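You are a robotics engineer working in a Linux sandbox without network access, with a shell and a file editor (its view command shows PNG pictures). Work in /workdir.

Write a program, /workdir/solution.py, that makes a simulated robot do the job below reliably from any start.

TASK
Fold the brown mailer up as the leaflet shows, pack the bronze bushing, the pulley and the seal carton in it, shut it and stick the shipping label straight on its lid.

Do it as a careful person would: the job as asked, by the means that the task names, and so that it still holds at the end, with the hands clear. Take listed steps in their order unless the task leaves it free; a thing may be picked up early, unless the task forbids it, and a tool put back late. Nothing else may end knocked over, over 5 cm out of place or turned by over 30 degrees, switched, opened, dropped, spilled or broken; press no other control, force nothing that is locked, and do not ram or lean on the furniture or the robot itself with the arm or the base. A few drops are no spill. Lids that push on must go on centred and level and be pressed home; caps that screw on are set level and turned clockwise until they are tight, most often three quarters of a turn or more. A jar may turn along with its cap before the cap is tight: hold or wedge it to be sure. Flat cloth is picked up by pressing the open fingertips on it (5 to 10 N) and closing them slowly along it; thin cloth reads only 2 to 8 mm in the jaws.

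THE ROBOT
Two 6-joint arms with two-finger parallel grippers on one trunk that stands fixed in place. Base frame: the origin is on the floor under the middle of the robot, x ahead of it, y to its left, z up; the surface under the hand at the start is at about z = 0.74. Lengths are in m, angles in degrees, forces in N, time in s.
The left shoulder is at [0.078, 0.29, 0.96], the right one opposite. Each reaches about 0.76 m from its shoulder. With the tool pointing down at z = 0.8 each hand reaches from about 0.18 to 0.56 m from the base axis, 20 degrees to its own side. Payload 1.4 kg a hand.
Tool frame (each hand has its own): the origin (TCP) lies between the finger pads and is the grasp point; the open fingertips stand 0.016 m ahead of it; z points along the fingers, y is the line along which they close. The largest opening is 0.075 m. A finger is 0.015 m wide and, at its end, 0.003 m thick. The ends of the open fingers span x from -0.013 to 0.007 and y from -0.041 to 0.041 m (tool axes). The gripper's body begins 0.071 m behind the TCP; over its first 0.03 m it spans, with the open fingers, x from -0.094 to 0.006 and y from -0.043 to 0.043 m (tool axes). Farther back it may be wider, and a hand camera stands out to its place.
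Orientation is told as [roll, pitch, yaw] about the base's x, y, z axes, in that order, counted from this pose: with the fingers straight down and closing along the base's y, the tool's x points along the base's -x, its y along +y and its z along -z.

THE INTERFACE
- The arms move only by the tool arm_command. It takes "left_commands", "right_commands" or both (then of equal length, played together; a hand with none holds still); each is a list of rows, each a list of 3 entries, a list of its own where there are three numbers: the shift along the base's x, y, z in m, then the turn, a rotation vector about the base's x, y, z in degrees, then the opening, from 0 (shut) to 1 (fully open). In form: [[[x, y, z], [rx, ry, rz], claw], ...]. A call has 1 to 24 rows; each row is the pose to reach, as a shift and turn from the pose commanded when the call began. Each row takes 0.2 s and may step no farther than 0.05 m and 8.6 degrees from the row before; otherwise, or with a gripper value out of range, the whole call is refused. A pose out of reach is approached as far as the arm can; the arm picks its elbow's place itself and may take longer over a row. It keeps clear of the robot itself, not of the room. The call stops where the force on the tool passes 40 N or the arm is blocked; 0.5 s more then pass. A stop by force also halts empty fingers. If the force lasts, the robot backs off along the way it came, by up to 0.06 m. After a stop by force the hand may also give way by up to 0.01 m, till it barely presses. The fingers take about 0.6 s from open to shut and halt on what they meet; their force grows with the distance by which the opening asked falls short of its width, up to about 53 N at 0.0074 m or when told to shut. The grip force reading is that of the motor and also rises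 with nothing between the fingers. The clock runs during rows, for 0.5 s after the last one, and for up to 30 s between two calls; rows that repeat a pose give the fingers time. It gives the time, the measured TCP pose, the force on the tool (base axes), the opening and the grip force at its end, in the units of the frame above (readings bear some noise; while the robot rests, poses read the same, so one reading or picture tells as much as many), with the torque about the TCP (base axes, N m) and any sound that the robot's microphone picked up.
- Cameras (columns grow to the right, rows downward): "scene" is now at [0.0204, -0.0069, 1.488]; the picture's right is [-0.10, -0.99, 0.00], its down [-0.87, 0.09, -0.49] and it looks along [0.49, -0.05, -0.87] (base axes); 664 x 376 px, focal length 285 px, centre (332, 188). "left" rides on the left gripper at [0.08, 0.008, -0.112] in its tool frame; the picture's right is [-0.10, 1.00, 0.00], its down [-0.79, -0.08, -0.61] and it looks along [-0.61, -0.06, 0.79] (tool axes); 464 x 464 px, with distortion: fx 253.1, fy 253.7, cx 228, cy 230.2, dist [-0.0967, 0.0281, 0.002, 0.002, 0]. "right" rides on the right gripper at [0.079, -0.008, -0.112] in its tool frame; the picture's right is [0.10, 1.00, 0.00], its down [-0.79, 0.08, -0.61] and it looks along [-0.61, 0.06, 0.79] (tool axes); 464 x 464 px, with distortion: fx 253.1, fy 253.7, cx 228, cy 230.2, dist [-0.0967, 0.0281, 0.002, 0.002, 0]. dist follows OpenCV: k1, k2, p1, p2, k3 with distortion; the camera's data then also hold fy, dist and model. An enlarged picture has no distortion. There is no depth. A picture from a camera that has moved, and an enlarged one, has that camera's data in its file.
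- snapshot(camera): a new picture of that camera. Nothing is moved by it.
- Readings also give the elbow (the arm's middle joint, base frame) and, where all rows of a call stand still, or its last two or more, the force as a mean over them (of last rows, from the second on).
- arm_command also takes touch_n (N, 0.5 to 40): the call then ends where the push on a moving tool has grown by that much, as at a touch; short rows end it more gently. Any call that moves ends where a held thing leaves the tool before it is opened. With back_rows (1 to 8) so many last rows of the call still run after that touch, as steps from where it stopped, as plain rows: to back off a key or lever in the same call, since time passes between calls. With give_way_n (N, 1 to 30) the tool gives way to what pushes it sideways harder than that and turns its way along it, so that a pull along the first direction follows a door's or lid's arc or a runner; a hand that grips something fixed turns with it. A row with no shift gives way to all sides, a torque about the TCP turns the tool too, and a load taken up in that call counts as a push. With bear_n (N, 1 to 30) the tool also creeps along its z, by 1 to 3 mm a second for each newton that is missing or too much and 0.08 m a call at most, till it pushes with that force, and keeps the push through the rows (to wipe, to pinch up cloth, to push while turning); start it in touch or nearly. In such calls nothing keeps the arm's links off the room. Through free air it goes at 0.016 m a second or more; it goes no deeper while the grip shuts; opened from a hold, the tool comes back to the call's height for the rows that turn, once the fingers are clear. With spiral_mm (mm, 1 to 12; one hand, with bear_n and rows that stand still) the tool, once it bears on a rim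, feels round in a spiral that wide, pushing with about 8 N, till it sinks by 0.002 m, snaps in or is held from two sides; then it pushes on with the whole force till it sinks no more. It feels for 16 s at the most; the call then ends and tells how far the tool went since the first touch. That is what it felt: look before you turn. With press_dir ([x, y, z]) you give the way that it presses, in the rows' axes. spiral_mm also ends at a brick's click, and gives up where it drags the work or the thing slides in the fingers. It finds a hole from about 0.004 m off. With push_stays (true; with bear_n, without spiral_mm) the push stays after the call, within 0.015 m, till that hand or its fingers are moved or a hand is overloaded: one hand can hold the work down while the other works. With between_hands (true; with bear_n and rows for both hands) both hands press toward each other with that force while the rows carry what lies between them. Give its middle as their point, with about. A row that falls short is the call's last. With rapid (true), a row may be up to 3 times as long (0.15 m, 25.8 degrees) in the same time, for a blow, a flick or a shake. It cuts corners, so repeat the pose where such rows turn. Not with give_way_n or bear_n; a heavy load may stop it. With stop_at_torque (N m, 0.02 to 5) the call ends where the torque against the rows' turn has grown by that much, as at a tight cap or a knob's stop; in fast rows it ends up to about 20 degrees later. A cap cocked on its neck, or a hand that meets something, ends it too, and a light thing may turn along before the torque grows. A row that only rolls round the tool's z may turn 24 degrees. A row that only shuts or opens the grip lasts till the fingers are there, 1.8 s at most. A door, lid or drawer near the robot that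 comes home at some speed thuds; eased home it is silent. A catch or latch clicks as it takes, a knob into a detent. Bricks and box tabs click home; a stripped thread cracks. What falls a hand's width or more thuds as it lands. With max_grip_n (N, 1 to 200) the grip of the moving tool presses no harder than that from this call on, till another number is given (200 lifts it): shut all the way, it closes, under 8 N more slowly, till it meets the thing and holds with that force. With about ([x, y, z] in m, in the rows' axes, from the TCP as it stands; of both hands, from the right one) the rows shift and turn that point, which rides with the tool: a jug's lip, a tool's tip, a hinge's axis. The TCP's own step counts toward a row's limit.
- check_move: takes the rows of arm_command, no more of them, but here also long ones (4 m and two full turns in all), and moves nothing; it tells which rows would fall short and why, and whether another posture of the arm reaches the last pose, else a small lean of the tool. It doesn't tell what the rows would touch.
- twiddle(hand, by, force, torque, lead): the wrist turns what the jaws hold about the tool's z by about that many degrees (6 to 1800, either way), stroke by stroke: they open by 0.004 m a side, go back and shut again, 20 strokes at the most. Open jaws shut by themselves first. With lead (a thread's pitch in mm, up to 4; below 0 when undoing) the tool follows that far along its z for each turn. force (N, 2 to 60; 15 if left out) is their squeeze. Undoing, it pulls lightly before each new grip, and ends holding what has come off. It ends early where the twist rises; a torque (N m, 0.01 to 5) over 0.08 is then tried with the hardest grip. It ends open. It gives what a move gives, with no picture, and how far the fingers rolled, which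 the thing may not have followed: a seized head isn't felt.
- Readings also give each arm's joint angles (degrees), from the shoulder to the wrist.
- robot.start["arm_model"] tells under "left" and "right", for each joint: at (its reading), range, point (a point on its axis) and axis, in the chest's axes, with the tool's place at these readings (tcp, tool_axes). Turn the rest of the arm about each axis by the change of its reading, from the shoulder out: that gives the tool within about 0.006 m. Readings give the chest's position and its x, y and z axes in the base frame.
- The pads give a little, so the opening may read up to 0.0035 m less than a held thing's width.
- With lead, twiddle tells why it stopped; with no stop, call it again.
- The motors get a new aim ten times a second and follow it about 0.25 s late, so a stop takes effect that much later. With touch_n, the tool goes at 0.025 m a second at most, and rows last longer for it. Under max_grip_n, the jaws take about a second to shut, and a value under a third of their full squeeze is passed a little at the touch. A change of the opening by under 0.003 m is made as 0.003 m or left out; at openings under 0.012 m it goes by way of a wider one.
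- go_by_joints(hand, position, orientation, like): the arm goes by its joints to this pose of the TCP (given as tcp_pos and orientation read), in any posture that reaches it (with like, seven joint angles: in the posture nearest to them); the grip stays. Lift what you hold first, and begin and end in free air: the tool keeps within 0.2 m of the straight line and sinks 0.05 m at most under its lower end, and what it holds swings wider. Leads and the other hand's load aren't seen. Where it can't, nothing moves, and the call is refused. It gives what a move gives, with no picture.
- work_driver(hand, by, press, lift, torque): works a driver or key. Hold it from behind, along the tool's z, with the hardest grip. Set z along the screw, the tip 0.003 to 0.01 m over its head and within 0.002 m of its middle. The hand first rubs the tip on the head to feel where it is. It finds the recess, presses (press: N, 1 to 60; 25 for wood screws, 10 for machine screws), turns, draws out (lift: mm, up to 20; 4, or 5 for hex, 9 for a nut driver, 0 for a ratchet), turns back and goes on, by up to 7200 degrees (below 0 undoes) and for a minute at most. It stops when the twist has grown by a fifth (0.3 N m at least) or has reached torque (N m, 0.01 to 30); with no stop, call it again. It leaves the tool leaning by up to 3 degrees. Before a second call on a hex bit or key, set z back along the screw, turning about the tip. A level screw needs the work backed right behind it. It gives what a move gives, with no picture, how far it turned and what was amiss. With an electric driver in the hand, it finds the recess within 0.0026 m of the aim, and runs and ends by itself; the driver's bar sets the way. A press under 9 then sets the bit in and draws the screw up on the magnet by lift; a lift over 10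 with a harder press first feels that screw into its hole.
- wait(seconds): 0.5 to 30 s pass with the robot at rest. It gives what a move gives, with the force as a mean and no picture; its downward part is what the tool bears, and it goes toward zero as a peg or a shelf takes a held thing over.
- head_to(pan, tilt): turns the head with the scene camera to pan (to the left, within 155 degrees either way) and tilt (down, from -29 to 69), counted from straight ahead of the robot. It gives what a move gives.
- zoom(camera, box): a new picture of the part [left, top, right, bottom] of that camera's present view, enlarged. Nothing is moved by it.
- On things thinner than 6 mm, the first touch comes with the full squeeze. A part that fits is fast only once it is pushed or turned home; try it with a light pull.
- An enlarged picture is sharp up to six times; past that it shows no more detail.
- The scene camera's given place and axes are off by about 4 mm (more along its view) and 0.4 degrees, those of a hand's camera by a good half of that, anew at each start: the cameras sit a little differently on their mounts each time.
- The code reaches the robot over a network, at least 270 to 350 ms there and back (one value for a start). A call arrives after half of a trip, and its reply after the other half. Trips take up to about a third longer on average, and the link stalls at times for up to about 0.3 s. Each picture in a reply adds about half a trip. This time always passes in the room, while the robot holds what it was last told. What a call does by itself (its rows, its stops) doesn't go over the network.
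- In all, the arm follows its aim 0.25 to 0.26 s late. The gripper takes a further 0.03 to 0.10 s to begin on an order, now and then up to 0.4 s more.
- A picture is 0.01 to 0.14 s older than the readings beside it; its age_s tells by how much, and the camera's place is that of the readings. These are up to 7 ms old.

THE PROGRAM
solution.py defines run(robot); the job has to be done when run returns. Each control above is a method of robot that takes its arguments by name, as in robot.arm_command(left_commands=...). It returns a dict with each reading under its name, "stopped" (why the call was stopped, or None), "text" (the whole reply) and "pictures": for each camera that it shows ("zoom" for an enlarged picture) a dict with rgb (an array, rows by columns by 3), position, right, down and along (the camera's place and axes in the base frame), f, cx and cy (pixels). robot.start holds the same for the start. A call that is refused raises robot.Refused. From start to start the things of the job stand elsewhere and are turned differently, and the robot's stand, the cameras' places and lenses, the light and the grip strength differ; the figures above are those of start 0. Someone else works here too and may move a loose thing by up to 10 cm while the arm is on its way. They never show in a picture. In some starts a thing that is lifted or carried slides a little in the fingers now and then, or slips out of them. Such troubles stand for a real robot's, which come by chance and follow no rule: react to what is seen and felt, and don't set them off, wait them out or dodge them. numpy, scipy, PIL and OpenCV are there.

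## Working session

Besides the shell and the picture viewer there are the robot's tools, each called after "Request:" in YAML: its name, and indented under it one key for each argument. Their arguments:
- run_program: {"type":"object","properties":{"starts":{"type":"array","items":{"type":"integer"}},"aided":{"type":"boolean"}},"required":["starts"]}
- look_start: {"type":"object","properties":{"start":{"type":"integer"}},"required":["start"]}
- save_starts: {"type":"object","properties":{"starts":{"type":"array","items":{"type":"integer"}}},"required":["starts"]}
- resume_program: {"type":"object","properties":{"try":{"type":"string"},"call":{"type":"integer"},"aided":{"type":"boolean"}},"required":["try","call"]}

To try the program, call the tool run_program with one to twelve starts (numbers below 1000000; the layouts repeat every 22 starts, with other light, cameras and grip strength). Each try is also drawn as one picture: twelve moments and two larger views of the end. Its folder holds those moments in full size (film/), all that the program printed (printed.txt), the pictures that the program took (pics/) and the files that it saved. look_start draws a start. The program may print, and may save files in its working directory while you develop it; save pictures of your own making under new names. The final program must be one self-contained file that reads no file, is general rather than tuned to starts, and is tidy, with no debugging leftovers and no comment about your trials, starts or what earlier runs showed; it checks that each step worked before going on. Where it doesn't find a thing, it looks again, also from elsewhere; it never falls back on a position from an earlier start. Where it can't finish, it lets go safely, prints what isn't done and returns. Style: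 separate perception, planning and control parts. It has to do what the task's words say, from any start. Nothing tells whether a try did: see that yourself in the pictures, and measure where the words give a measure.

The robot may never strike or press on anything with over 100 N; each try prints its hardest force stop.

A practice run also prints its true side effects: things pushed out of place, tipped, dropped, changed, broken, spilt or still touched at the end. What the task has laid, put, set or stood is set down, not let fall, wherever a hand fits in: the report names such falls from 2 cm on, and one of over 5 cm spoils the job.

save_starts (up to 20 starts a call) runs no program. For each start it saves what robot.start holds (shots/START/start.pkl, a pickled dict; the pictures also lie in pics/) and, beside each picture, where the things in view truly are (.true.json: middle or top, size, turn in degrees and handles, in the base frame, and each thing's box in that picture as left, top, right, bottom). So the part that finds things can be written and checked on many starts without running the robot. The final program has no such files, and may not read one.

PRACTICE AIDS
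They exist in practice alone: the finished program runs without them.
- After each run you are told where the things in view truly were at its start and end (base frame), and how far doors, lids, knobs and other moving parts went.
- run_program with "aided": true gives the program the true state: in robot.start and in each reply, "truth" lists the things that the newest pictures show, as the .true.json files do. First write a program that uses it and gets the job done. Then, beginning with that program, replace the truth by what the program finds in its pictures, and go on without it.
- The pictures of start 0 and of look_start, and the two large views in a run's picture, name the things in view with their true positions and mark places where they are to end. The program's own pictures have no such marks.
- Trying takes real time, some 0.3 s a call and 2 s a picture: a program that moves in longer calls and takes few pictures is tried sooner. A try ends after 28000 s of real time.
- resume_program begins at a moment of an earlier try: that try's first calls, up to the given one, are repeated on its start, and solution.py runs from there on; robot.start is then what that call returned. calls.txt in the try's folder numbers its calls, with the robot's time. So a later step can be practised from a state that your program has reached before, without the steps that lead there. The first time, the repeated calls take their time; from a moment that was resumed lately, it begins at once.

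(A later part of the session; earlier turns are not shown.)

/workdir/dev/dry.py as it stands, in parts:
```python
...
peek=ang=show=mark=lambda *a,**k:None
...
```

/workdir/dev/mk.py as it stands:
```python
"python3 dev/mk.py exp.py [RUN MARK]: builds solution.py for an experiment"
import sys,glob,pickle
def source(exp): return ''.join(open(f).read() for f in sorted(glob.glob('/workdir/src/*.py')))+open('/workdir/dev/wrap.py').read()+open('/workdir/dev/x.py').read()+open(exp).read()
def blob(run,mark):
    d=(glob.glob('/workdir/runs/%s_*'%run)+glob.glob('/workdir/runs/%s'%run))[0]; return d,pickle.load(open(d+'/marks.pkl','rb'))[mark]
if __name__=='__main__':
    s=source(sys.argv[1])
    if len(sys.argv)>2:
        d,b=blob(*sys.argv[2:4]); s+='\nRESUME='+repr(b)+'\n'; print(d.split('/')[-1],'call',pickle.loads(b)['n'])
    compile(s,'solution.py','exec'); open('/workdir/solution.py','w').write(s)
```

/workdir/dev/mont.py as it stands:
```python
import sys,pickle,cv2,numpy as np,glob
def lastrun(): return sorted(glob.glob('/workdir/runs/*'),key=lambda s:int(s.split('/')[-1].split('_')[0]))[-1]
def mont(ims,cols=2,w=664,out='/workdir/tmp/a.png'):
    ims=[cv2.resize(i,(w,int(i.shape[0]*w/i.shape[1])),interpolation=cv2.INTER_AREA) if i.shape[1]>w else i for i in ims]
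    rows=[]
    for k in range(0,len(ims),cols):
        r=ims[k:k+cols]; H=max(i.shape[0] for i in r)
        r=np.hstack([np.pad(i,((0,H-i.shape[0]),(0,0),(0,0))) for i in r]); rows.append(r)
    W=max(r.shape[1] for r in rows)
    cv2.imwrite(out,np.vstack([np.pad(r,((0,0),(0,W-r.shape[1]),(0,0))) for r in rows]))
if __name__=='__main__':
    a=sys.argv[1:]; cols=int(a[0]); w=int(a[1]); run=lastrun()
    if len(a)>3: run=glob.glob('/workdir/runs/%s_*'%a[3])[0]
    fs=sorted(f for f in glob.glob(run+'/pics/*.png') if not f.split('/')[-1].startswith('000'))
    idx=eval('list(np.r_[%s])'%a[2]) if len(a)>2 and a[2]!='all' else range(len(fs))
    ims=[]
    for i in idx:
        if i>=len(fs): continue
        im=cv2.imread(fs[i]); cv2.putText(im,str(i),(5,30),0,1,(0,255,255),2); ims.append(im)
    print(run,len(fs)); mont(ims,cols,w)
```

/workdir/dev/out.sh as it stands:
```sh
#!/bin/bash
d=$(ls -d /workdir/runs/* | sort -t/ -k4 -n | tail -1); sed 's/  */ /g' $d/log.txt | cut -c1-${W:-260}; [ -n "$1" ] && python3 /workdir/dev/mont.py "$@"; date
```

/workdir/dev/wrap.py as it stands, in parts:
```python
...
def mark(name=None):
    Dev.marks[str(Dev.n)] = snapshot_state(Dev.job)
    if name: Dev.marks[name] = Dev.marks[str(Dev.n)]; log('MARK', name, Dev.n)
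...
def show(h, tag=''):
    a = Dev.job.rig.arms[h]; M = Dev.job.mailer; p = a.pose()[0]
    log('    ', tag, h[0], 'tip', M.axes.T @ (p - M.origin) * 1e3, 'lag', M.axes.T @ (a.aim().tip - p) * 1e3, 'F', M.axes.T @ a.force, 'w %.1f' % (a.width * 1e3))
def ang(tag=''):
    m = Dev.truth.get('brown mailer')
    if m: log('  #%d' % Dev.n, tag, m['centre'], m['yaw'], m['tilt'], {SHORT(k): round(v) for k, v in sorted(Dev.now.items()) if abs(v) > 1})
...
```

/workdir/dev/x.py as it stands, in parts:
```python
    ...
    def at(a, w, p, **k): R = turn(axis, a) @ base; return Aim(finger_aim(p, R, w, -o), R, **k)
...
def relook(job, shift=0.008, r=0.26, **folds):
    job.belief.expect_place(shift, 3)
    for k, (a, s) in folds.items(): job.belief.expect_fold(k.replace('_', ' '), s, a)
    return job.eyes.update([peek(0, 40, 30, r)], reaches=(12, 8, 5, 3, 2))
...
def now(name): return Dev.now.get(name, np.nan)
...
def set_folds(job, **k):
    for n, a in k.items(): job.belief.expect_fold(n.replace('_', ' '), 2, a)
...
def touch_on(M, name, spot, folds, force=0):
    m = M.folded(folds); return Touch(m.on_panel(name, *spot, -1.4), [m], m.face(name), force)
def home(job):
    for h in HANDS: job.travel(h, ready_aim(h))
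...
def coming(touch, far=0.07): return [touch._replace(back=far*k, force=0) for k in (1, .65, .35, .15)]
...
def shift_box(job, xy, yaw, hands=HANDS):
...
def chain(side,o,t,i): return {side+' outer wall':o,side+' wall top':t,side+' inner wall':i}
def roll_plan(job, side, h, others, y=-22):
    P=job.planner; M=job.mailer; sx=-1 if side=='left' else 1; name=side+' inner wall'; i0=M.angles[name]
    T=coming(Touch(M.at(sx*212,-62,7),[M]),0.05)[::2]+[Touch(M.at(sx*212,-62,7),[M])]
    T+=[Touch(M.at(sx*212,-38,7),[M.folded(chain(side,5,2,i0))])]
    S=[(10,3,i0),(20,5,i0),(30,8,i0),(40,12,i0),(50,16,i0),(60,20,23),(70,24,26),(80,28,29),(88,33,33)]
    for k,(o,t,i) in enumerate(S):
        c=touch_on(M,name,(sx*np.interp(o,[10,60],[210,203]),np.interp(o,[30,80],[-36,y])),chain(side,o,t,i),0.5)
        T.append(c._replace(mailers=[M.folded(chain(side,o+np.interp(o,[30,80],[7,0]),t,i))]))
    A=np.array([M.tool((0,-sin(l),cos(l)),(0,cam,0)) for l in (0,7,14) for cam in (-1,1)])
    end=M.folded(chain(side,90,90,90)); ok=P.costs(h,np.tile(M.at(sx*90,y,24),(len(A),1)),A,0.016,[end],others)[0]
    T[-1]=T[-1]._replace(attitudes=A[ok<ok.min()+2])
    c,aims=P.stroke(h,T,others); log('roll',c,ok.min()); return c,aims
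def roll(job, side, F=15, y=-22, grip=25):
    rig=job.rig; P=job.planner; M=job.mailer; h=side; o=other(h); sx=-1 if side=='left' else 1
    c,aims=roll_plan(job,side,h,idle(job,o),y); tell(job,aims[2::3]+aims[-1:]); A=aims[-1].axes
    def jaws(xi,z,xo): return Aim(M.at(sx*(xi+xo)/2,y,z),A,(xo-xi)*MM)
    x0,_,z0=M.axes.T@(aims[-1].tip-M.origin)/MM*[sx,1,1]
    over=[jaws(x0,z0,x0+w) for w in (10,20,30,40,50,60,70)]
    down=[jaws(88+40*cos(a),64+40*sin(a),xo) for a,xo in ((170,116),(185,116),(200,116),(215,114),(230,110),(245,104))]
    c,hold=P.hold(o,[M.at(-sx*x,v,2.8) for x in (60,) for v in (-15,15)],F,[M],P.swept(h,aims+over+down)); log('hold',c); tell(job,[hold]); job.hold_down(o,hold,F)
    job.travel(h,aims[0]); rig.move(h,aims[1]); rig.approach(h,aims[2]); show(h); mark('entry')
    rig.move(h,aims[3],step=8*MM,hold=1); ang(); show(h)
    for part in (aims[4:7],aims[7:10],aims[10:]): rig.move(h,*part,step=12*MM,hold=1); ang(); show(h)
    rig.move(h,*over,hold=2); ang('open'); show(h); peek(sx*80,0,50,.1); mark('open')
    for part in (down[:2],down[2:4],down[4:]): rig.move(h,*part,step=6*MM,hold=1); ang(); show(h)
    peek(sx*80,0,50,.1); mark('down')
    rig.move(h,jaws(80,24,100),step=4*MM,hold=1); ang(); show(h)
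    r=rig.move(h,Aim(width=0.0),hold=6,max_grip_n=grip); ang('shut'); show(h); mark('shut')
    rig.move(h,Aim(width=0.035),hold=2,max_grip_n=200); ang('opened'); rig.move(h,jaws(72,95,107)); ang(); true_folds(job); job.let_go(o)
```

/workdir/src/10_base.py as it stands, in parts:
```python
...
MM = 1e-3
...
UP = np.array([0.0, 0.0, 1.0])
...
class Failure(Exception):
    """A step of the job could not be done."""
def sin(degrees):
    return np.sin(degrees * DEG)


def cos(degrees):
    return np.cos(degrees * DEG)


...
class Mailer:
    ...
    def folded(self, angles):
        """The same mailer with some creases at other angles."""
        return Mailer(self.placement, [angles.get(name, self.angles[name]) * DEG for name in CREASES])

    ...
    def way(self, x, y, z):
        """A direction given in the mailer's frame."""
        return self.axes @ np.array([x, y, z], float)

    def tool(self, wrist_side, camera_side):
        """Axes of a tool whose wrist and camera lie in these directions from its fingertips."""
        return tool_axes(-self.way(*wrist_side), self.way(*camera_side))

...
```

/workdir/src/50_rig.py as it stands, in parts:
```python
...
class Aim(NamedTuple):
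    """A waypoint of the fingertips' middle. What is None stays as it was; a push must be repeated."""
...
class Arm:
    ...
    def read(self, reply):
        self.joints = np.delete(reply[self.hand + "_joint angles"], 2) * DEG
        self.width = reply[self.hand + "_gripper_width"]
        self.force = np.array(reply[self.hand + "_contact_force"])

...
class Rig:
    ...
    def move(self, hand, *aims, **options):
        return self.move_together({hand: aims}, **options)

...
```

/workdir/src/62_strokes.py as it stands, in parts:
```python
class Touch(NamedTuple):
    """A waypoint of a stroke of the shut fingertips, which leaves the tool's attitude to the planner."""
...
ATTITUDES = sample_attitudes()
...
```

Request:
resume_program:
  try: "051_start5"
  call: 247
  aided: true

```text
start 5: the program ran to its end; ended at 784 s after 50 calls; force stops 0; side effects: none; picture: runs/052_start5/film.png
truly, at the start (base frame, m): brown mailer middle [0.353, 0.16, 0.741], turned -91.0 degrees; bronze bushing middle [0.293, 0.471, 0.749], turned 61.0 degrees; brown mailer inside top [0.357, 0.16, 0.743], turned -91.0 degrees; pulley middle [0.457, 0.446, 0.748], turned 45.0 degrees; seal carton middle [0.604, 0.357, 0.748], turned 109.0 degrees; shipping label middle [0.375, -0.267, 0.815], turned -94.0 degrees; label feeder middle [0.423, -0.27, 0.777], turned -94.0 degrees; brown mailer left front ear middle [0.274, 0.275, 0.741], turned to -0.0 degrees (shut 90.0, open 0.0); brown mailer left outer wall middle [0.356, 0.285, 0.741], turned to -0.0 degrees (shut 90.0, open 0.0); brown mailer left wall top middle [0.357, 0.32, 0.741], turned to -0.0 degrees (shut 90.0, open 0.0); brown mailer left inner wall middle [0.358, 0.354, 0.741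], turned to -0.0 degrees (shut 90.0, open 0.0); brown mailer front wall middle [0.27, 0.162, 0.741], turned to 0.0 degrees (shut 90.0, open 0.0); brown mailer left back ear middle [0.437, 0.271, 0.741], turned to 0.0 degrees (shut 90.0, open 0.0); brown mailer back wall middle [0.436, 0.158, 0.741], turned to -0.0 degrees (shut 90.0, open 0.0); brown mailer right front ear middle [0.269, 0.05, 0.741], turned to -0.0 degrees (shut 90.0, open 0.0); brown mailer left lid wing middle [0.52, 0.261, 0.741], turned to 0.0 degrees (shut 90.0, open 0.0)
truly, at the end (base frame, m): brown mailer middle [0.38, 0.102, 0.741], turned -90.0 degrees; bronze bushing middle [0.293, 0.471, 0.749], turned 61.0 degrees; brown mailer inside top [0.384, 0.102, 0.743], turned -90.0 degrees; pulley middle [0.457, 0.446, 0.748], turned 45.0 degrees; seal carton middle [0.604, 0.357, 0.748], turned 109.0 degrees; shipping label middle [0.375, -0.267, 0.815], turned -94.0 degrees; brown mailer left lid wing middle [0.449, 0.201, 0.855], turned to 42.2 degrees (shut 90.0, open 0.0); brown mailer left front ear middle [0.35, 0.19, 0.772], turned to 96.1 degrees (shut 90.0, open 0.0); label feeder middle [0.423, -0.27, 0.777], turned -94.0 degrees; brown mailer left inner wall middle [0.381, 0.296, 0.742], turned to -0.0 degrees (shut 90.0, open 0.0); brown mailer left wall top middle [0.381, 0.262, 0.742], turned to -0.0 degrees (shut 90.0, open 0.0); brown mailer left outer wall middle [0.38, 0.227, 0.742], turned to 0.0 degrees (shut 90.0, open 0.0); brown mailer left back ear middle [0.411, 0.191, 0.773], turned to 93.9 degrees (shut 90.0, open 0.0); brown mailer front wall middle [0.328, 0.102, 0.773], turned to 88.2 degrees (shut 90.0, open 0.0); brown mailer lid middle [0.462, 0.102, 0.846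], turned to -29.5 degrees (shut 90.0, open 0.0); brown mailer tuck flap middle [0.496, 0.102, 0.915], turned to 17.4 degrees (shut 90.0, open 0.0)
truly, parts that move: brown mailer left front ear turns from 90 (shut) to 0 (open) degrees: -0 at the start, -0 to 97.3 on the way, 96.1 at the end; brown mailer left outer wall turns from 90 (shut) to 0 (open) degrees: -0 at the start, -0 to 0.1 on the way, 0 at the end; brown mailer left wall top turns from 90 (shut) to 0 (open) degrees: -0 at the start, -0 to -0 on the way, -0 at the end; brown mailer left inner wall turns from 90 (shut) to 0 (open) degrees: -0 at the start, -0 to -0 on the way, -0 at the end; brown mailer front wall turns from 90 (shut) to 0 (open) degrees: 0 at the start, 0 to 88.2 on the way, 88.2 at the end; brown mailer left back ear turns from 90 (shut) to 0 (open) degrees: 0 at the start, 0 to 94.1 on the way, 93.9 at the end; brown mailer back wall turns from 90 (shut) to 0 (open) degrees: -0 at the start, -0 to 89.3 on the way, 86.9 at the end; brown mailer right front ear turns from 90 (shut) to 0 (open) degrees: -0 at the start, -0 to 97.5 on the way, 90.4 at the end
```

```bash
cd /workdir && dev/out.sh 2 664 1:9 | grep -v "lean\|route"
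```

```text
hold 0.10299182056218645
nudge 4.537360766273219
 #254 nudged [0.378, 0.102, 0.741] -90.0 0 {'bw': 87, 'fw': 88, 'lbe': 94, 'lfe': 97, 'rbe': 96, 'rfe': 98}
 r tip [83.9 61.4 33.9] lag [-1.2 -5.7 3.5] F [-1. 4.9 -3.2] w 0.0
 #256 [0.378, 0.102, 0.741] -90.0 0 {'bw': 87, 'fw': 88, 'lbe': 94, 'lfe': 97, 'rbe': 96}
MARK trimmed 259
pinch 6.0 right 36 (163, 25) 1 40
 hover r tip [195.1 25.2 7.3] lag [-0.9 -0.2 -0.5] F [-0. 0.4 1.9] w 74.9
 pressed r tip [195.4 24.5 4.7] lag [-1.1 0.5 -3.8] F [-1.2 -3.5 24.8] w 74.7
 pinched r tip [199.8 25.4 3.6] lag [-5.5 -0.4 -2.8] F [ 2.6 -2.8 25.9] w 61.4
 #266 lifted [0.379, 0.098, 0.742] -90.0 0 {'bw': 87, 'fw': 88, 'l': -30, 'rbe': 96, 'rfe': 97, 'rI': 38}
 r tip [188.6 25.3 26.2] lag [-0.1 -0.3 -5.4] F [ 3.8 -3.7 22.4] w 56.6
 #269 rest [0.38, 0.102, 0.742] -90.0 0 {'bw': 87, 'fw': 88, 'l': -30, 'rbe': 96, 'rfe': 97, 'rI': 12}
 #272 pic1 scene fit 0.87 [389.1 103.7] -90.3 {'fw': 89, 'bw': 87, 'l': -30, 'tf': 17, 'lfe': 97, 'lbe': 94, 'lW': 43, 'rfe': 98, 'rbe': 96, 'rI': 12}
MARK pinched 272
roll 4.846008045315327 0.28381569806583934
hold 2.0226100672737344
 r tip [213.9 -62. 7.2] lag [-0.7 0.7 0.3] F [ 0.2 -0.6 1.8] w 0.0
MARK entry 279
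 #280 [0.38, 0.102, 0.741] -90.0 0 {'bw': 87, 'fw': 88, 'lbe': 94, 'lfe': 96, 'lW': 42, 'rI': 12}
 r tip [216.6 -43.3 4.2] lag [-3.2 5.6 3.3] F [ 1. -1.1 1.1] w 0.0
 #281 [0.38, 0.102, 0.741] -90.0 0 {'bw': 87, 'fw': 88, 'lbe': 94, 'lfe': 96, 'rfe': 97, 'rI': 16}
 r tip [186.2 -35.8 72.2] lag [ 3.7 -0.3 -3.6] F [ 0.4 -0.4 -2. ] w 0.0
 #282 [0.38, 0.102, 0.741] -90.0 0 {'bw': 87, 'fw': 88, 'lbe': 94, 'lfe': 96, 'lW': 42, 'rbe': 96, 'rfe': 97}
 r tip [122.6 -24.5 103. ] lag [ 2.9 -1.2 -0.9] F [ 2.1 -0.9 -1.4] w 0.0
 #283 [0.38, 0.102, 0.741] -90.0 0 {'bw': 87, 'fw': 88, 'lbe': 94, 'lfe': 96, 'lW': 42, 'rbe': 96, 'rfe': 97}
 r tip [ 57.3 -19.4 88.2] lag [1.9 1.9 1.9] F [ 3.6 -1.8 -0.1] w 0.0
 #284 open [0.38, 0.102, 0.741] -90.0 0 {'bw': 87, 'fw': 88, 'lbe': 94, 'lfe': 96, 'rbe': 96, 'rfe': 97}
 r tip [ 93.5 -24.4 87.8] lag [0.7 2.4 2.3] F [-3.5 3. 0.5] w 70.3
MARK open 285
 #286 [0.38, 0.102, 0.741] -90.0 0 {'bw': 87, 'fw': 88, 'lbe': 94, 'lfe': 96, 'rbe': 96, 'rfe': 97}
 r tip [ 83. -24.3 59.1] lag [-0.9 2.3 1.5] F [ 1.2 -0.2 1.4] w 67.3
 #287 [0.38, 0.102, 0.741] -90.0 0 {'bw': 87, 'fw': 88, 'lbe': 94, 'lfe': 96, 'rbe': 96, 'rfe': 97}
 r tip [ 84.5 -23.6 40.2] lag [0.1 1.6 0.9] F [-0.2 0.2 1.1] w 58.7
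 #288 [0.38, 0.102, 0.741] -90.0 0 {'bw': 87, 'fw': 88, 'lbe': 94, 'lfe': 96, 'rbe': 96, 'rfe': 97}
 r tip [ 87.7 -24. 27.3] lag [-0.1 2. 0.5] F [ 0.1 -0.2 0.9] w 33.1
MARK down 289
 #290 [0.38, 0.102, 0.741] -90.0 0 {'bw': 87, 'fw': 88, 'lbe': 94, 'lfe': 96, 'rbe': 96, 'rfe': 97}
 r tip [ 88.9 -23.1 23.7] lag [1.1 1.1 0.3] F [-0.8 -1.3 0.5] w 20.1
 #291 shut [0.38, 0.102, 0.741] -90.0 0 {'bw': 87, 'fw': 88, 'lbe': 94, 'lfe': 96, 'rbe': 96, 'rfe': 90}
 r tip [ 90.2 -22.8 22.6] lag [-0.2 0.8 1.4] F [ 0.9 -0.9 3.5] w 2.5
MARK shut 291
 #292 opened [0.38, 0.102, 0.741] -90.0 0 {'bw': 87, 'fw': 88, 'lbe': 94, 'lfe': 96, 'rbe': 96, 'rfe': 90}
 #293 [0.38, 0.102, 0.741] -90.0 0 {'bw': 87, 'fw': 88, 'lbe': 94, 'lfe': 96, 'rbe': 96, 'rfe': 90}
MARK rolled 297
calls 297 real 122 s
/workdir/runs/052_start5 6
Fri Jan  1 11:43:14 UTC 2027
```

View /workdir/tmp/a.png

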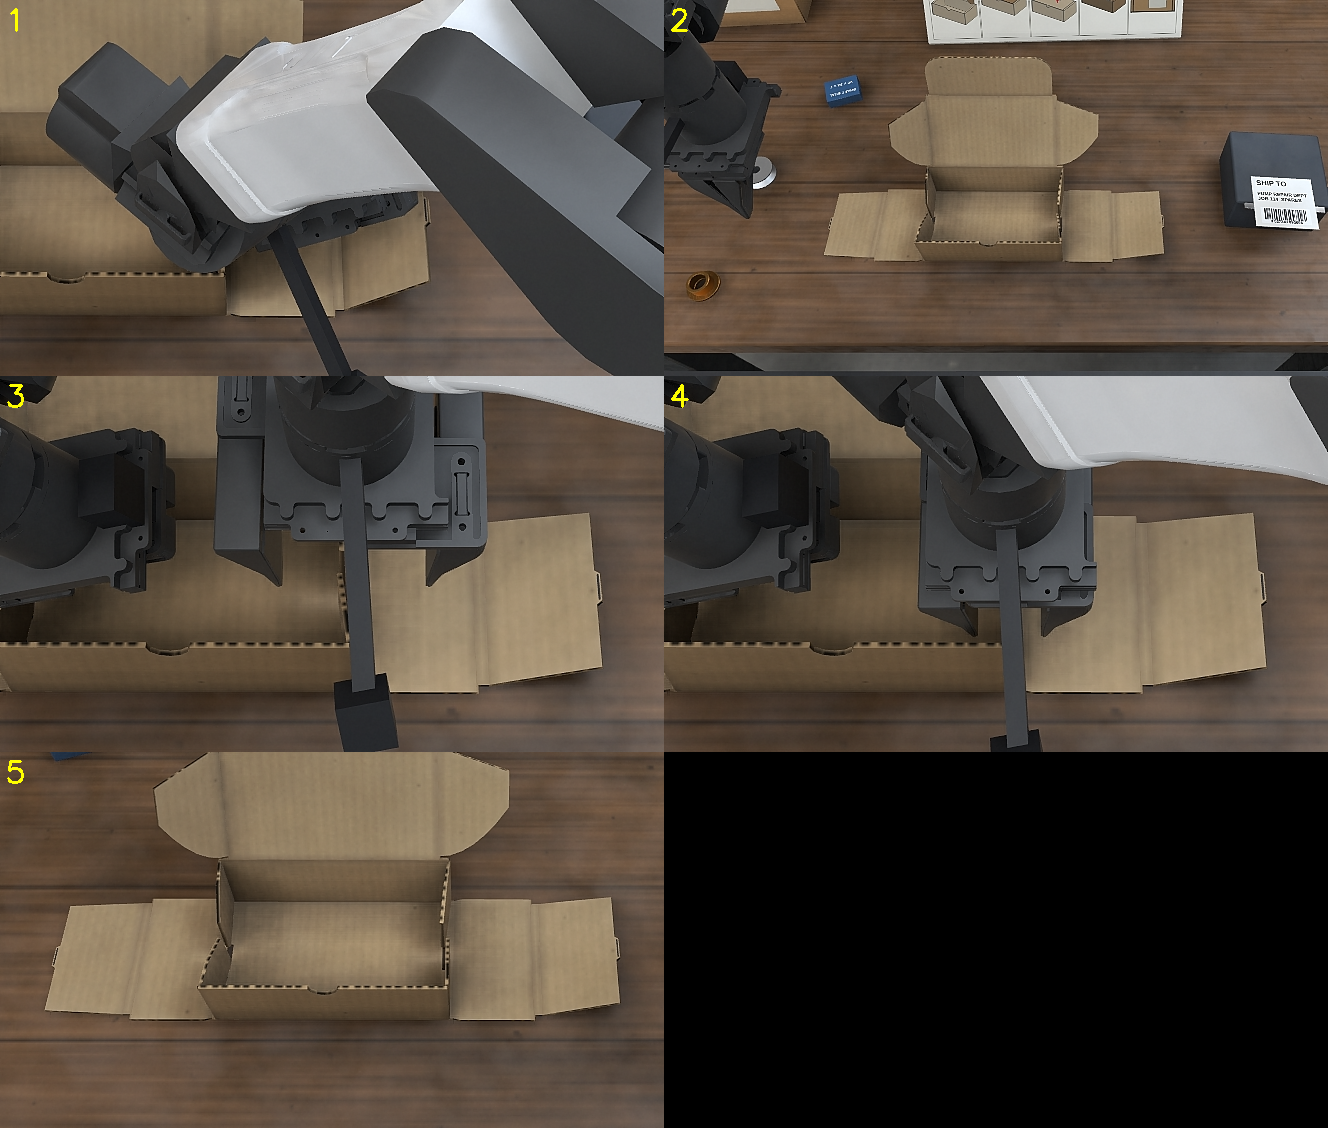

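```bash
cd /workdir
python3 - <<'E'
s=open('dev/x.py').read()
a=s.index("    T=coming(Touch(M.at(sx*212,-62,7)"); b=s.index("    A=np.array([M.tool((0,-sin(l)")
s=s[:a]+'''    edge=163+62.6*cos(i0); inward=M.way(-sx,0,0); start=Touch(M.at(sx*(edge+10),y,7),[M],inward)
    T=coming(start,0.05)[::2]+[start]
    T+=[Touch(M.at(sx*(edge-np.interp(i0,[12,25],[5,13])),y,7),[M.folded(chain(side,0,0,i0+8))],inward)]
    S=[(6,2,i0+8),(14,4,i0+10),(24,7,30),(36,11,30),(48,15,30),(60,20,30),(70,24,30),(80,28,31),(88,33,33)]
    for k,(o,t,i) in enumerate(S):
        c=touch_on(M,name,(sx*np.interp(o,[6,60],[208,203]),y),chain(side,o,t,i),0.5)
        T.append(c._replace(mailers=[M.folded(chain(side,o,t,i+np.interp(o,[6,40],[20,0])))]))
'''+s[b:]
s=s.replace("    for part in (aims[4:7],aims[7:10],aims[10:]): rig.move(h,*part,step=12*MM,hold=1); ang(); show(h)","    for part in (aims[4:5],aims[5:7],aims[7:10],aims[10:]): rig.move(h,*part,step=12*MM,hold=1); ang(); show(h)\n    if 'DRY' not in globals() and now(side+' inner wall')<22: raise Failure('slipped')")
open('dev/x.py','w').write(s)
E
cat > dev/e20.py <<'E'
def exp(job):
    roll(job,'right'); home(job); peek(0,0,30,.15); mark('rolled')
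E
python3 dev/dry.py dev/e20.py 052 pinched | sed 's/  */ /g; s/np.float64//g' | grep -v "why\|route"; python3 dev/mk.py dev/e20.py 052 pinched
```

```text
roll 4.237122191586555 0.28381569806583934
 [237. -21. 7.] lean 9 to 5 cam [ 0. -1. 0.]
 [198. -20. 44.] lean 31 to 13 cam [ 0. -1. 0.1]
 [140. -21. 94.] lean 31 to 13 cam [ 0. -1. 0.1]
 [ 76. -21. 97.] lean 9 to 5 cam [ 0. -1. 0.]
 [ 59. -19. 89.] lean 7 to -90 cam [-0. -1. -0.1]
hold 1.9581300865116016
 [-55. 16. 5.] lean 25 to -152 cam [-0.9 0. -0.4]
 ! 285 ['right'] 6 rows gap 24 margin 30 low 141 [array([44.3, 46.8, 75.4, 54.9, 94.3, 44.8])]
 ! 286 ['right'] 4 rows gap 23 margin 34 low 121 [array([44.1, 48.1, 77.9, 51.1, 94.3, 44.6])]
 ! 287 ['right'] 3 rows gap 28 margin 38 low 108 [array([43.8, 48.9, 79.7, 48.5, 94.2, 44.3])]
 ! 288 ['right'] 2 rows gap 40 margin 40 low 104 [array([43.6, 48.9, 80.6, 47.6, 94.2, 44.1])]
 ! 290 ['right'] 1 rows gap 39 margin 40 low 104 [array([43.6, 48.9, 80.6, 47.6, 94.2, 44.1])]
ok 294
052_start5 call 272
```

```bash
cd /workdir && python3 - <<'E'
s=open('dev/x.py').read()
s=s.replace("    A=np.array([M.tool((0,-sin(l)","    T[:7]=[t._replace(attitudes=ATTITUDES[ATTITUDES[:,:,2]@inward>sin(30)]) for t in T[:7]]\n    A=np.array([M.tool((0,-sin(l)")
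open('dev/x.py','w').write(s)
E
python3 dev/dry.py dev/e20.py 052 pinched | sed 's/  */ /g; s/np.float64//g' | grep -v "why\|route\|rows"; python3 dev/mk.py dev/e20.py 052 pinched
```

```text
roll 13.699705851631347 0.28381569806583934
 [238. -20. 5.] lean 49 to -45 cam [ 0.7 -0.1 -0.7]
 [198. -23. 43.] lean 49 to -45 cam [ 0.1 -0.7 -0.7]
 [140. -19. 94.] lean 35 to -20 cam [-0.1 -1. -0.2]
 [ 76. -18. 98.] lean 13 to -80 cam [ 0. -1. -0.2]
 [ 59. -17. 90.] lean 14 to -90 cam [-0. -1. -0.2]
hold 2.0226100672737344
 [-55. 16. 5.] lean 25 to -152 cam [-0.9 0. -0.4]
ok 295
052_start5 call 272
```

```bash
cd /workdir && cat > dev/e20.py <<'E'
def exp(job):
    shift_box(job,(.385,.135),-90); home(job); relook(job); mark('shifted')
    roll(job,'right'); home(job); peek(0,0,30,.15); mark('rolled')
E
python3 dev/dry.py dev/e20.py 052 pinched | sed 's/  */ /g; s/np.float64//g' | grep -v "why\|route"; python3 dev/mk.py dev/e20.py 052 pinched
```

```text
shift 0.0 left -40 -1 0
roll 0.6398944561945644 0.3353655520583733
 [238. -24. 6.] lean 37 to 32 cam [ 0.4 -0.9 0.1]
 [199. -18. 42.] lean 37 to 32 cam [-0.2 -0.9 0.5]
 [141. -20. 93.] lean 37 to 32 cam [-0.2 -0.9 0.5]
 [ 76. -21. 97.] lean 9 to 5 cam [ 0. -1. 0.]
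 [ 59. -19. 89.] lean 7 to -90 cam [ 0. -1. -0.1]
hold 2.1854677839712284
 [-55. 16. 5.] lean 25 to -153 cam [-0.9 0. -0.4]
 ! 294 ['right'] 6 rows gap 24 margin 26 low 141 [array([47.3, 51.8, 66.4, 59.2, 94.5, 47.5])]
 ! 295 ['right'] 4 rows gap 23 margin 30 low 121 [array([47.1, 52.7, 69.1, 55.4, 94.5, 47.3])]
 ! 296 ['right'] 3 rows gap 28 margin 33 low 108 [array([46.9, 53.4, 71.2, 52.8, 94.5, 47. ])]
 ! 297 ['right'] 2 rows gap 40 margin 36 low 104 [array([46.7, 53.3, 72.2, 51.8, 94.5, 46.8])]
 ! 299 ['right'] 1 rows gap 39 margin 36 low 104 [array([46.7, 53.3, 72.2, 51.8, 94.5, 46.8])]
ok 303
052_start5 call 272
```

Request:
resume_program:
  try: "052_start5"
  call: 272
  aided: true

```text
start 5: the program ran to its end; ended at 800 s after 38 calls; force stops 0; side effects: none; picture: runs/053_start5/film.png
truly, at the start (base frame, m): brown mailer middle [0.353, 0.16, 0.741], turned -91.0 degrees; bronze bushing middle [0.293, 0.471, 0.749], turned 61.0 degrees; brown mailer inside top [0.357, 0.16, 0.743], turned -91.0 degrees; pulley middle [0.457, 0.446, 0.748], turned 45.0 degrees; seal carton middle [0.604, 0.357, 0.748], turned 109.0 degrees; shipping label middle [0.375, -0.267, 0.815], turned -94.0 degrees; label feeder middle [0.423, -0.27, 0.777], turned -94.0 degrees; brown mailer left front ear middle [0.274, 0.275, 0.741], turned to -0.0 degrees (shut 90.0, open 0.0); brown mailer left outer wall middle [0.356, 0.285, 0.741], turned to -0.0 degrees (shut 90.0, open 0.0); brown mailer left wall top middle [0.357, 0.32, 0.741], turned to -0.0 degrees (shut 90.0, open 0.0); brown mailer left inner wall middle [0.358, 0.354, 0.741], turned to -0.0 degrees (shut 90.0, open 0.0); brown mailer front wall middle [0.27, 0.162, 0.741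], turned to 0.0 degrees (shut 90.0, open 0.0); brown mailer left back ear middle [0.437, 0.271, 0.741], turned to 0.0 degrees (shut 90.0, open 0.0); brown mailer back wall middle [0.436, 0.158, 0.741], turned to -0.0 degrees (shut 90.0, open 0.0); brown mailer right front ear middle [0.269, 0.05, 0.741], turned to -0.0 degrees (shut 90.0, open 0.0); brown mailer left lid wing middle [0.52, 0.261, 0.741], turned to 0.0 degrees (shut 90.0, open 0.0)
truly, at the end (base frame, m): brown mailer middle [0.371, 0.132, 0.741], turned -90.0 degrees; bronze bushing middle [0.293, 0.471, 0.749], turned 61.0 degrees; brown mailer inside top [0.375, 0.132, 0.743], turned -90.0 degrees; pulley middle [0.457, 0.446, 0.748], turned 45.0 degrees; seal carton middle [0.604, 0.357, 0.748], turned 109.0 degrees; shipping label middle [0.375, -0.267, 0.815], turned -94.0 degrees; brown mailer left lid wing middle [0.44, 0.231, 0.855], turned to 42.2 degrees (shut 90.0, open 0.0); brown mailer left front ear middle [0.342, 0.22, 0.772], turned to 96.0 degrees (shut 90.0, open 0.0); brown mailer left inner wall middle [0.372, 0.326, 0.742], turned to -0.0 degrees (shut 90.0, open 0.0); brown mailer left wall top middle [0.372, 0.292, 0.742], turned to -0.0 degrees (shut 90.0, open 0.0); label feeder middle [0.423, -0.27, 0.777], turned -94.0 degrees; brown mailer left back ear middle [0.402, 0.22, 0.773], turned to 93.9 degrees (shut 90.0, open 0.0); brown mailer left outer wall middle [0.372, 0.257, 0.742], turned to 0.0 degrees (shut 90.0, open 0.0); brown mailer front wall middle [0.319, 0.132, 0.773], turned to 89.9 degrees (shut 90.0, open 0.0); brown mailer lid middle [0.453, 0.132, 0.847], turned to -29.5 degrees (shut 90.0, open 0.0); brown mailer tuck flap middle [0.487, 0.132,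 0.915], turned to 17.4 degrees (shut 90.0, open 0.0)
truly, parts that move: brown mailer left front ear turns from 90 (shut) to 0 (open) degrees: -0 at the start, -0 to 97.2 on the way, 96 at the end; brown mailer left outer wall turns from 90 (shut) to 0 (open) degrees: -0 at the start, -0 to 0.1 on the way, 0 at the end; brown mailer left wall top turns from 90 (shut) to 0 (open) degrees: -0 at the start, -0 to -0 on the way, -0 at the end; brown mailer left inner wall turns from 90 (shut) to 0 (open) degrees: -0 at the start, -0 to -0 on the way, -0 at the end; brown mailer front wall turns from 90 (shut) to 0 (open) degrees: 0 at the start, 0 to 89.9 on the way, 89.9 at the end; brown mailer left back ear turns from 90 (shut) to 0 (open) degrees: 0 at the start, 0 to 94 on the way, 93.9 at the end; brown mailer back wall turns from 90 (shut) to 0 (open) degrees: -0 at the start, -0 to 87.2 on the way, 86.9 at the end; brown mailer right front ear turns from 90 (shut) to 0 (open) degrees: -0 at the start, -0 to 97.5 on the way, 88.9 at the end
```

```bash
cd /workdir && dev/out.sh 2 664 2:9 | grep -v "lean\|route"
```

```text
shift 0.0 left -40 -1 0
 l tip [-39.6 -51.7 39.2] lag [-0.4 -0. 0.8] F [-0.5 -0. 0.6] w 40.1
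 l tip [-40.4 -52.8 38.6] lag [0.4 1.1 1.4] F [0.6 0.1 0.3] w 4.0
 #278 gripped [0.38, 0.102, 0.742] -90.0 0 {'bw': 87, 'fw': 88, 'lbe': 94, 'lfe': 97, 'lW': 42, 'l': -30, 'rbe': 96, 'rfe': 97}
 l tip [-70.5 -59.5 39.1] lag [-0.5 3.2 0.9] F [-0.2 -0.1 1.7] w 2.7
 #279 moved [0.371, 0.132, 0.742] -90.0 0 {'bw': 87, 'fw': 90, 'lbe': 94, 'lfe': 97, 'lW': 42, 'l': -30, 'rbe': 96, 'rfe': 97}
 #281 free [0.371, 0.132, 0.741] -90.0 0 {'bw': 87, 'fw': 90, 'lbe': 94, 'lfe': 97, 'lW': 42, 'l': -30, 'rbe': 96, 'rfe': 97}
 #284 pic0 scene fit 0.84 [381.1 133.5] -90.4 {'fw': 91, 'bw': 87, 'l': -30, 'tf': 17, 'lfe': 96, 'lbe': 94, 'lW': 43, 'rfe': 98, 'rbe': 97, 'rI': 12}
MARK shifted 284
roll 0.47515675482759545 0.2249187068420655
hold 1.7390324048137349
 r tip [237. -23.7 5.8] lag [ 0.4 0.2 -0.4] F [ 1.5 -3.1 1.7] w 0.0
MARK entry 291
 #292 [0.371, 0.132, 0.741] -90.0 0 {'bw': 87, 'fw': 90, 'lbe': 94, 'lfe': 97, 'lW': 42, 'rI': 12}
 r tip [223. -22.2 4.8] lag [-1.3 1.1 0.6] F [ 2.9 -3.2 2.4] w 0.0
 #293 [0.371, 0.132, 0.741] -90.0 0 {'bw': 87, 'fw': 90, 'lbe': 94, 'lfe': 97, 'lW': 42, 'rI': 25, 'rT': 4}
 r tip [215.8 -22.6 24.1] lag [-10.4 3.3 2.9] F [ 4.5 0.3 -1. ] w 0.0
 #294 [0.371, 0.132, 0.741] -90.0 0 {'bw': 87, 'fw': 90, 'lbe': 94, 'lfe': 97, 'lW': 42, 'rI': 44, 'rO': 9, 'rT': 14}
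 r tip [186.7 -22.5 63.1] lag [-5.4 2.3 2.9] F [ 2.1 0.8 -1.7] w 0.0
 #295 [0.371, 0.132, 0.741] -90.0 0 {'bw': 87, 'fw': 90, 'lbe': 94, 'lfe': 97, 'rfe': 97, 'rI': 54, 'rO': 50, 'rT': 13}
 r tip [115.4 -23.1 100.2] lag [ 0.9 1.2 -0.5] F [ 2.4 -3.3 1.3] w 0.0
 #296 [0.371, 0.132, 0.741] -90.0 0 {'bw': 87, 'fw': 90, 'lbe': 94, 'lfe': 97, 'rbe': 96, 'rfe': 97, 'rI': 63, 'rO': 83, 'rT': 12}
 r tip [ 57.4 -21.5 89.7] lag [ 1.8 2.7 -0.3] F [ 4.5 -3.5 1.8] w 0.0
 #297 open [0.371, 0.132, 0.741] -90.0 0 {'bw': 87, 'fw': 90, 'lbe': 94, 'lfe': 97, 'rbe': 96, 'rfe': 97, 'rI': 64, 'rO': 84, 'rT': 11}
 r tip [ 90. -21. 92.2] lag [ 4.2 -1. -2.8] F [-4.6 3.9 1.2] w 69.9
MARK open 298
 #299 [0.371, 0.132, 0.741] -90.0 0 {'bw': 87, 'fw': 90, 'lbe': 94, 'lfe': 97, 'rbe': 96, 'rfe': 97, 'rI': 91, 'rO': 88, 'rT': 11}
 r tip [ 78.7 -22.3 62.9] lag [ 3.4 0.3 -2.4] F [-0.3 -1. 1.6] w 67.1
 #300 [0.371, 0.132, 0.741] -90.0 0 {'bw': 87, 'fw': 90, 'lbe': 94, 'lfe': 97, 'rbe': 96, 'rfe': 97, 'rI': 110, 'rO': 90, 'rT': 12}
 r tip [ 80. -21.3 45.4] lag [ 4.6 -0.7 -4.4] F [-0.4 -0.7 1.9] w 59.3
 #301 [0.371, 0.132, 0.741] -90.0 0 {'bw': 87, 'fw': 90, 'lbe': 94, 'lfe': 97, 'rbe': 90, 'rfe': 92, 'rI': 133, 'rO': 89, 'rT': 10}
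 r tip [ 80.2 -20.2 33.6] lag [ 7.4 -1.8 -5.8] F [ 0.1 -1.5 3. ] w 33.1
MARK down 302
 #303 [0.371, 0.132, 0.741] -90.0 0 {'bw': 87, 'fw': 90, 'lbe': 94, 'lfe': 97, 'rbe': 90, 'rfe': 90, 'rI': 133, 'rO': 90, 'rT': 28}
 r tip [ 85.9 -20.6 30.4] lag [ 4.1 -1.4 -6.4] F [-0. 1.1 3.8] w 18.8
 #304 shut [0.371, 0.132, 0.741] -90.0 0 {'bw': 87, 'fw': 90, 'lbe': 94, 'lfe': 97, 'rbe': 90, 'rfe': 90, 'rI': 128, 'rO': 90, 'rT': 44}
 r tip [ 88.3 -20.2 30. ] lag [ 1.7 -1.8 -6. ] F [0.9 0. 4.5] w 12.5
MARK shut 304
 #305 opened [0.371, 0.132, 0.741] -90.0 0 {'bw': 87, 'fw': 90, 'lbe': 94, 'lfe': 97, 'rbe': 90, 'rfe': 90, 'rI': 122, 'rO': 89, 'rT': 33}
 #306 [0.371, 0.132, 0.741] -90.0 0 {'bw': 87, 'fw': 90, 'lbe': 94, 'lfe': 97, 'rbe': 89, 'rfe': 89, 'rI': 76, 'rO': 51, 'rT': 20}
MARK rolled 310
calls 310 real 76 s
/workdir/runs/053_start5 5
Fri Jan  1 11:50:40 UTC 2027
```

View /workdir/tmp/a.png

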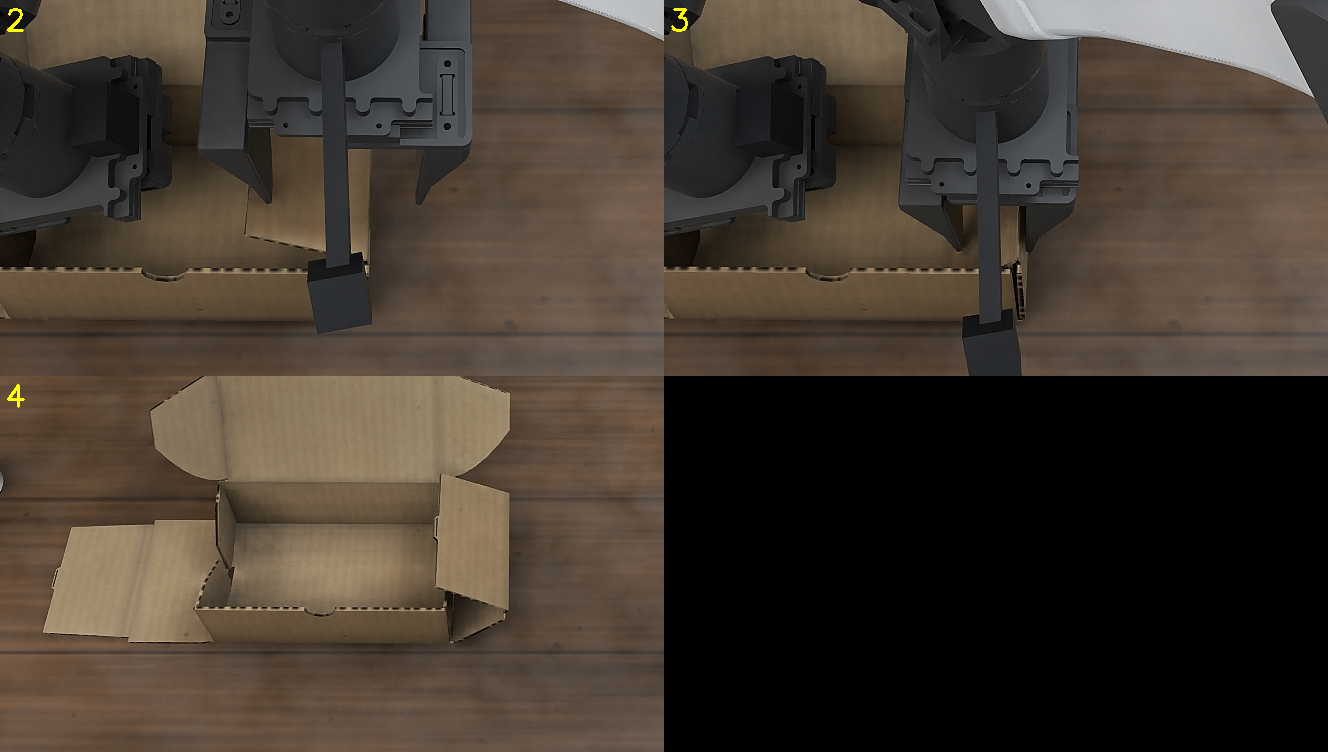

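```bash
cd /workdir
python3 - <<'E'
s=open('dev/x.py').read()
s=s.replace("    A=np.array([M.tool((0,-sin(l)","""    if M.angles[side+' outer wall']>25:
        o0,t0=M.angles[side+' outer wall'],M.angles[side+' wall top']
        T=[touch_on(M,name,(sx*203,y),chain(side,o,t0,i0),0.5) for o in np.linspace(o0,88,9)]
        start=T[0]._replace(place=T[0].place-0.012*T[0].toward,force=0); T=coming(start,0.05)[::2]+[start,T[0]]+T
    A=np.array([M.tool((0,-sin(l)""")
s=s.replace("for a,xo in ((170,116),(185,116),(200,116),(215,114),(230,110),(245,104))]","for a,xo in ((max(170,180-(z0-70)*1.4),116),(185,116),(200,116),(215,114),(230,110),(245,104))]")
s=s.replace("r=rig.move(h,Aim(width=0.0),hold=6,max_grip_n=grip); ang('shut'); show(h); mark('shut')","r=rig.move(h,Aim(width=0.0),hold=8,max_grip_n=grip); ang('shut'); show(h); mark('shut')\n    rig.move(h,Aim(push=-12*UP),hold=3); ang('pushed'); show(h); rig.move(h,Aim())")
s=s.replace("now(side+' inner wall')<22","now(side+' outer wall')<60")
open('dev/x.py','w').write(s)
E
cat > dev/e20.py <<'E'
def exp(job):
    set_folds(job,right_outer_wall=51,right_wall_top=20,right_inner_wall=76); relook(job)
    roll(job,'right'); home(job); peek(0,0,30,.15); mark('rolled')
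E
python3 dev/dry.py dev/e20.py 053 rolled | sed 's/  */ /g; s/np.float64//g' | grep -v "why\|route\|rows"; python3 dev/mk.py dev/e20.py 053 rolled
```

```text
roll 0.0220038311260711 0.19480265189009321
 [112. -18. 91.] lean 13 to -80 cam [ 0. -1. -0.2]
 [ 99. -18. 81.] lean 13 to -80 cam [ 0. -1. -0.2]
 [ 79. -17. 80.] lean 13 to -80 cam [ 0. -1. -0.2]
 [ 59. -17. 73.] lean 13 to -80 cam [ 0. -1. -0.2]
 [ 53. -17. 71.] lean 14 to -90 cam [-0. -1. -0.2]
hold 9.722297057293154
 [-56. 19. 7.] lean 35 to -128 cam [-0.8 -0.4 -0.5]
ok 334
053_start5 call 310
```

Request:
resume_program:
  try: "053_start5"
  call: 310
  aided: true

```text
start 5: the program ran to its end; ended at 828 s after 15 calls; force stops 0; side effects: mp box is still touched; picture: runs/054_start5/film.png
truly, at the start (base frame, m): brown mailer middle [0.353, 0.16, 0.741], turned -91.0 degrees; bronze bushing middle [0.293, 0.471, 0.749], turned 61.0 degrees; brown mailer inside top [0.357, 0.16, 0.743], turned -91.0 degrees; pulley middle [0.457, 0.446, 0.748], turned 45.0 degrees; seal carton middle [0.604, 0.357, 0.748], turned 109.0 degrees; shipping label middle [0.375, -0.267, 0.815], turned -94.0 degrees; label feeder middle [0.423, -0.27, 0.777], turned -94.0 degrees; brown mailer left front ear middle [0.274, 0.275, 0.741], turned to -0.0 degrees (shut 90.0, open 0.0); brown mailer left outer wall middle [0.356, 0.285, 0.741], turned to -0.0 degrees (shut 90.0, open 0.0); brown mailer left wall top middle [0.357, 0.32, 0.741], turned to -0.0 degrees (shut 90.0, open 0.0); brown mailer left inner wall middle [0.358, 0.354, 0.741], turned to -0.0 degrees (shut 90.0, open 0.0); brown mailer front wall middle [0.27, 0.162, 0.741], turned to 0.0 degrees (shut 90.0, open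 0.0); brown mailer left back ear middle [0.437, 0.271, 0.741], turned to 0.0 degrees (shut 90.0, open 0.0); brown mailer back wall middle [0.436, 0.158, 0.741], turned to -0.0 degrees (shut 90.0, open 0.0); brown mailer right front ear middle [0.269, 0.05, 0.741], turned to -0.0 degrees (shut 90.0, open 0.0); brown mailer left lid wing middle [0.52, 0.261, 0.741], turned to 0.0 degrees (shut 90.0, open 0.0)
truly, at the end (base frame, m): brown mailer middle [0.371, 0.132, 0.741], turned -90.0 degrees; bronze bushing middle [0.293, 0.471, 0.749], turned 61.0 degrees; brown mailer inside top [0.375, 0.132, 0.743], turned -90.0 degrees; pulley middle [0.457, 0.446, 0.748], turned 45.0 degrees; seal carton middle [0.604, 0.357, 0.748], turned 109.0 degrees; brown mailer left back ear middle [0.402, 0.22, 0.773], turned to 93.9 degrees (shut 90.0, open 0.0); brown mailer left front ear middle [0.344, 0.221, 0.77], turned to 94.2 degrees (shut 90.0, open 0.0); brown mailer right inner wall middle [0.371, 0.023, 0.814], turned to 74.7 degrees (shut 90.0, open 0.0); brown mailer right front ear middle [0.343, 0.042, 0.77], turned to 88.9 degrees (shut 90.0, open 0.0); brown mailer left outer wall middle [0.371, 0.257, 0.742], turned to 0.0 degrees (shut 90.0, open 0.0); brown mailer back wall middle [0.424, 0.132, 0.773], turned to 86.9 degrees (shut 90.0, open 0.0); brown mailer front wall middle [0.321, 0.132, 0.773], turned to 92.7 degrees (shut 90.0, open 0.0); brown mailer right back ear middle [0.401, 0.042, 0.773], turned to 88.8 degrees (shut 90.0, open 0.0); brown mailer right outer wall middle [0.37, 0.019, 0.766], turned to 51.1 degrees (shut 90.0, open 0.0); brown mailer right wall top middle [0.37, -0.002, 0.794], turned to 20.2 degrees (shut 90.0, open 0.0); brown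 mailer left wall top middle [0.372, 0.292, 0.742], turned to -0.0 degrees (shut 90.0, open 0.0)
truly, parts that move: brown mailer left front ear turns from 90 (shut) to 0 (open) degrees: -0 at the start, -0 to 97.2 on the way, 94.2 at the end; brown mailer left outer wall turns from 90 (shut) to 0 (open) degrees: -0 at the start, -0 to 0.1 on the way, 0 at the end; brown mailer left wall top turns from 90 (shut) to 0 (open) degrees: -0 at the start, -0 to -0 on the way, -0 at the end; brown mailer left inner wall turns from 90 (shut) to 0 (open) degrees: -0 at the start, -0 to -0 on the way, -0 at the end; brown mailer front wall turns from 90 (shut) to 0 (open) degrees: 0 at the start, 0 to 92.7 on the way, 92.7 at the end; brown mailer left back ear turns from 90 (shut) to 0 (open) degrees: 0 at the start, 0 to 94 on the way, 93.9 at the end; brown mailer back wall turns from 90 (shut) to 0 (open) degrees: -0 at the start, -0 to 86.9 on the way, 86.9 at the end; brown mailer right front ear turns from 90 (shut) to 0 (open) degrees: -0 at the start, -0 to 97.4 on the way, 88.9 at the end
```

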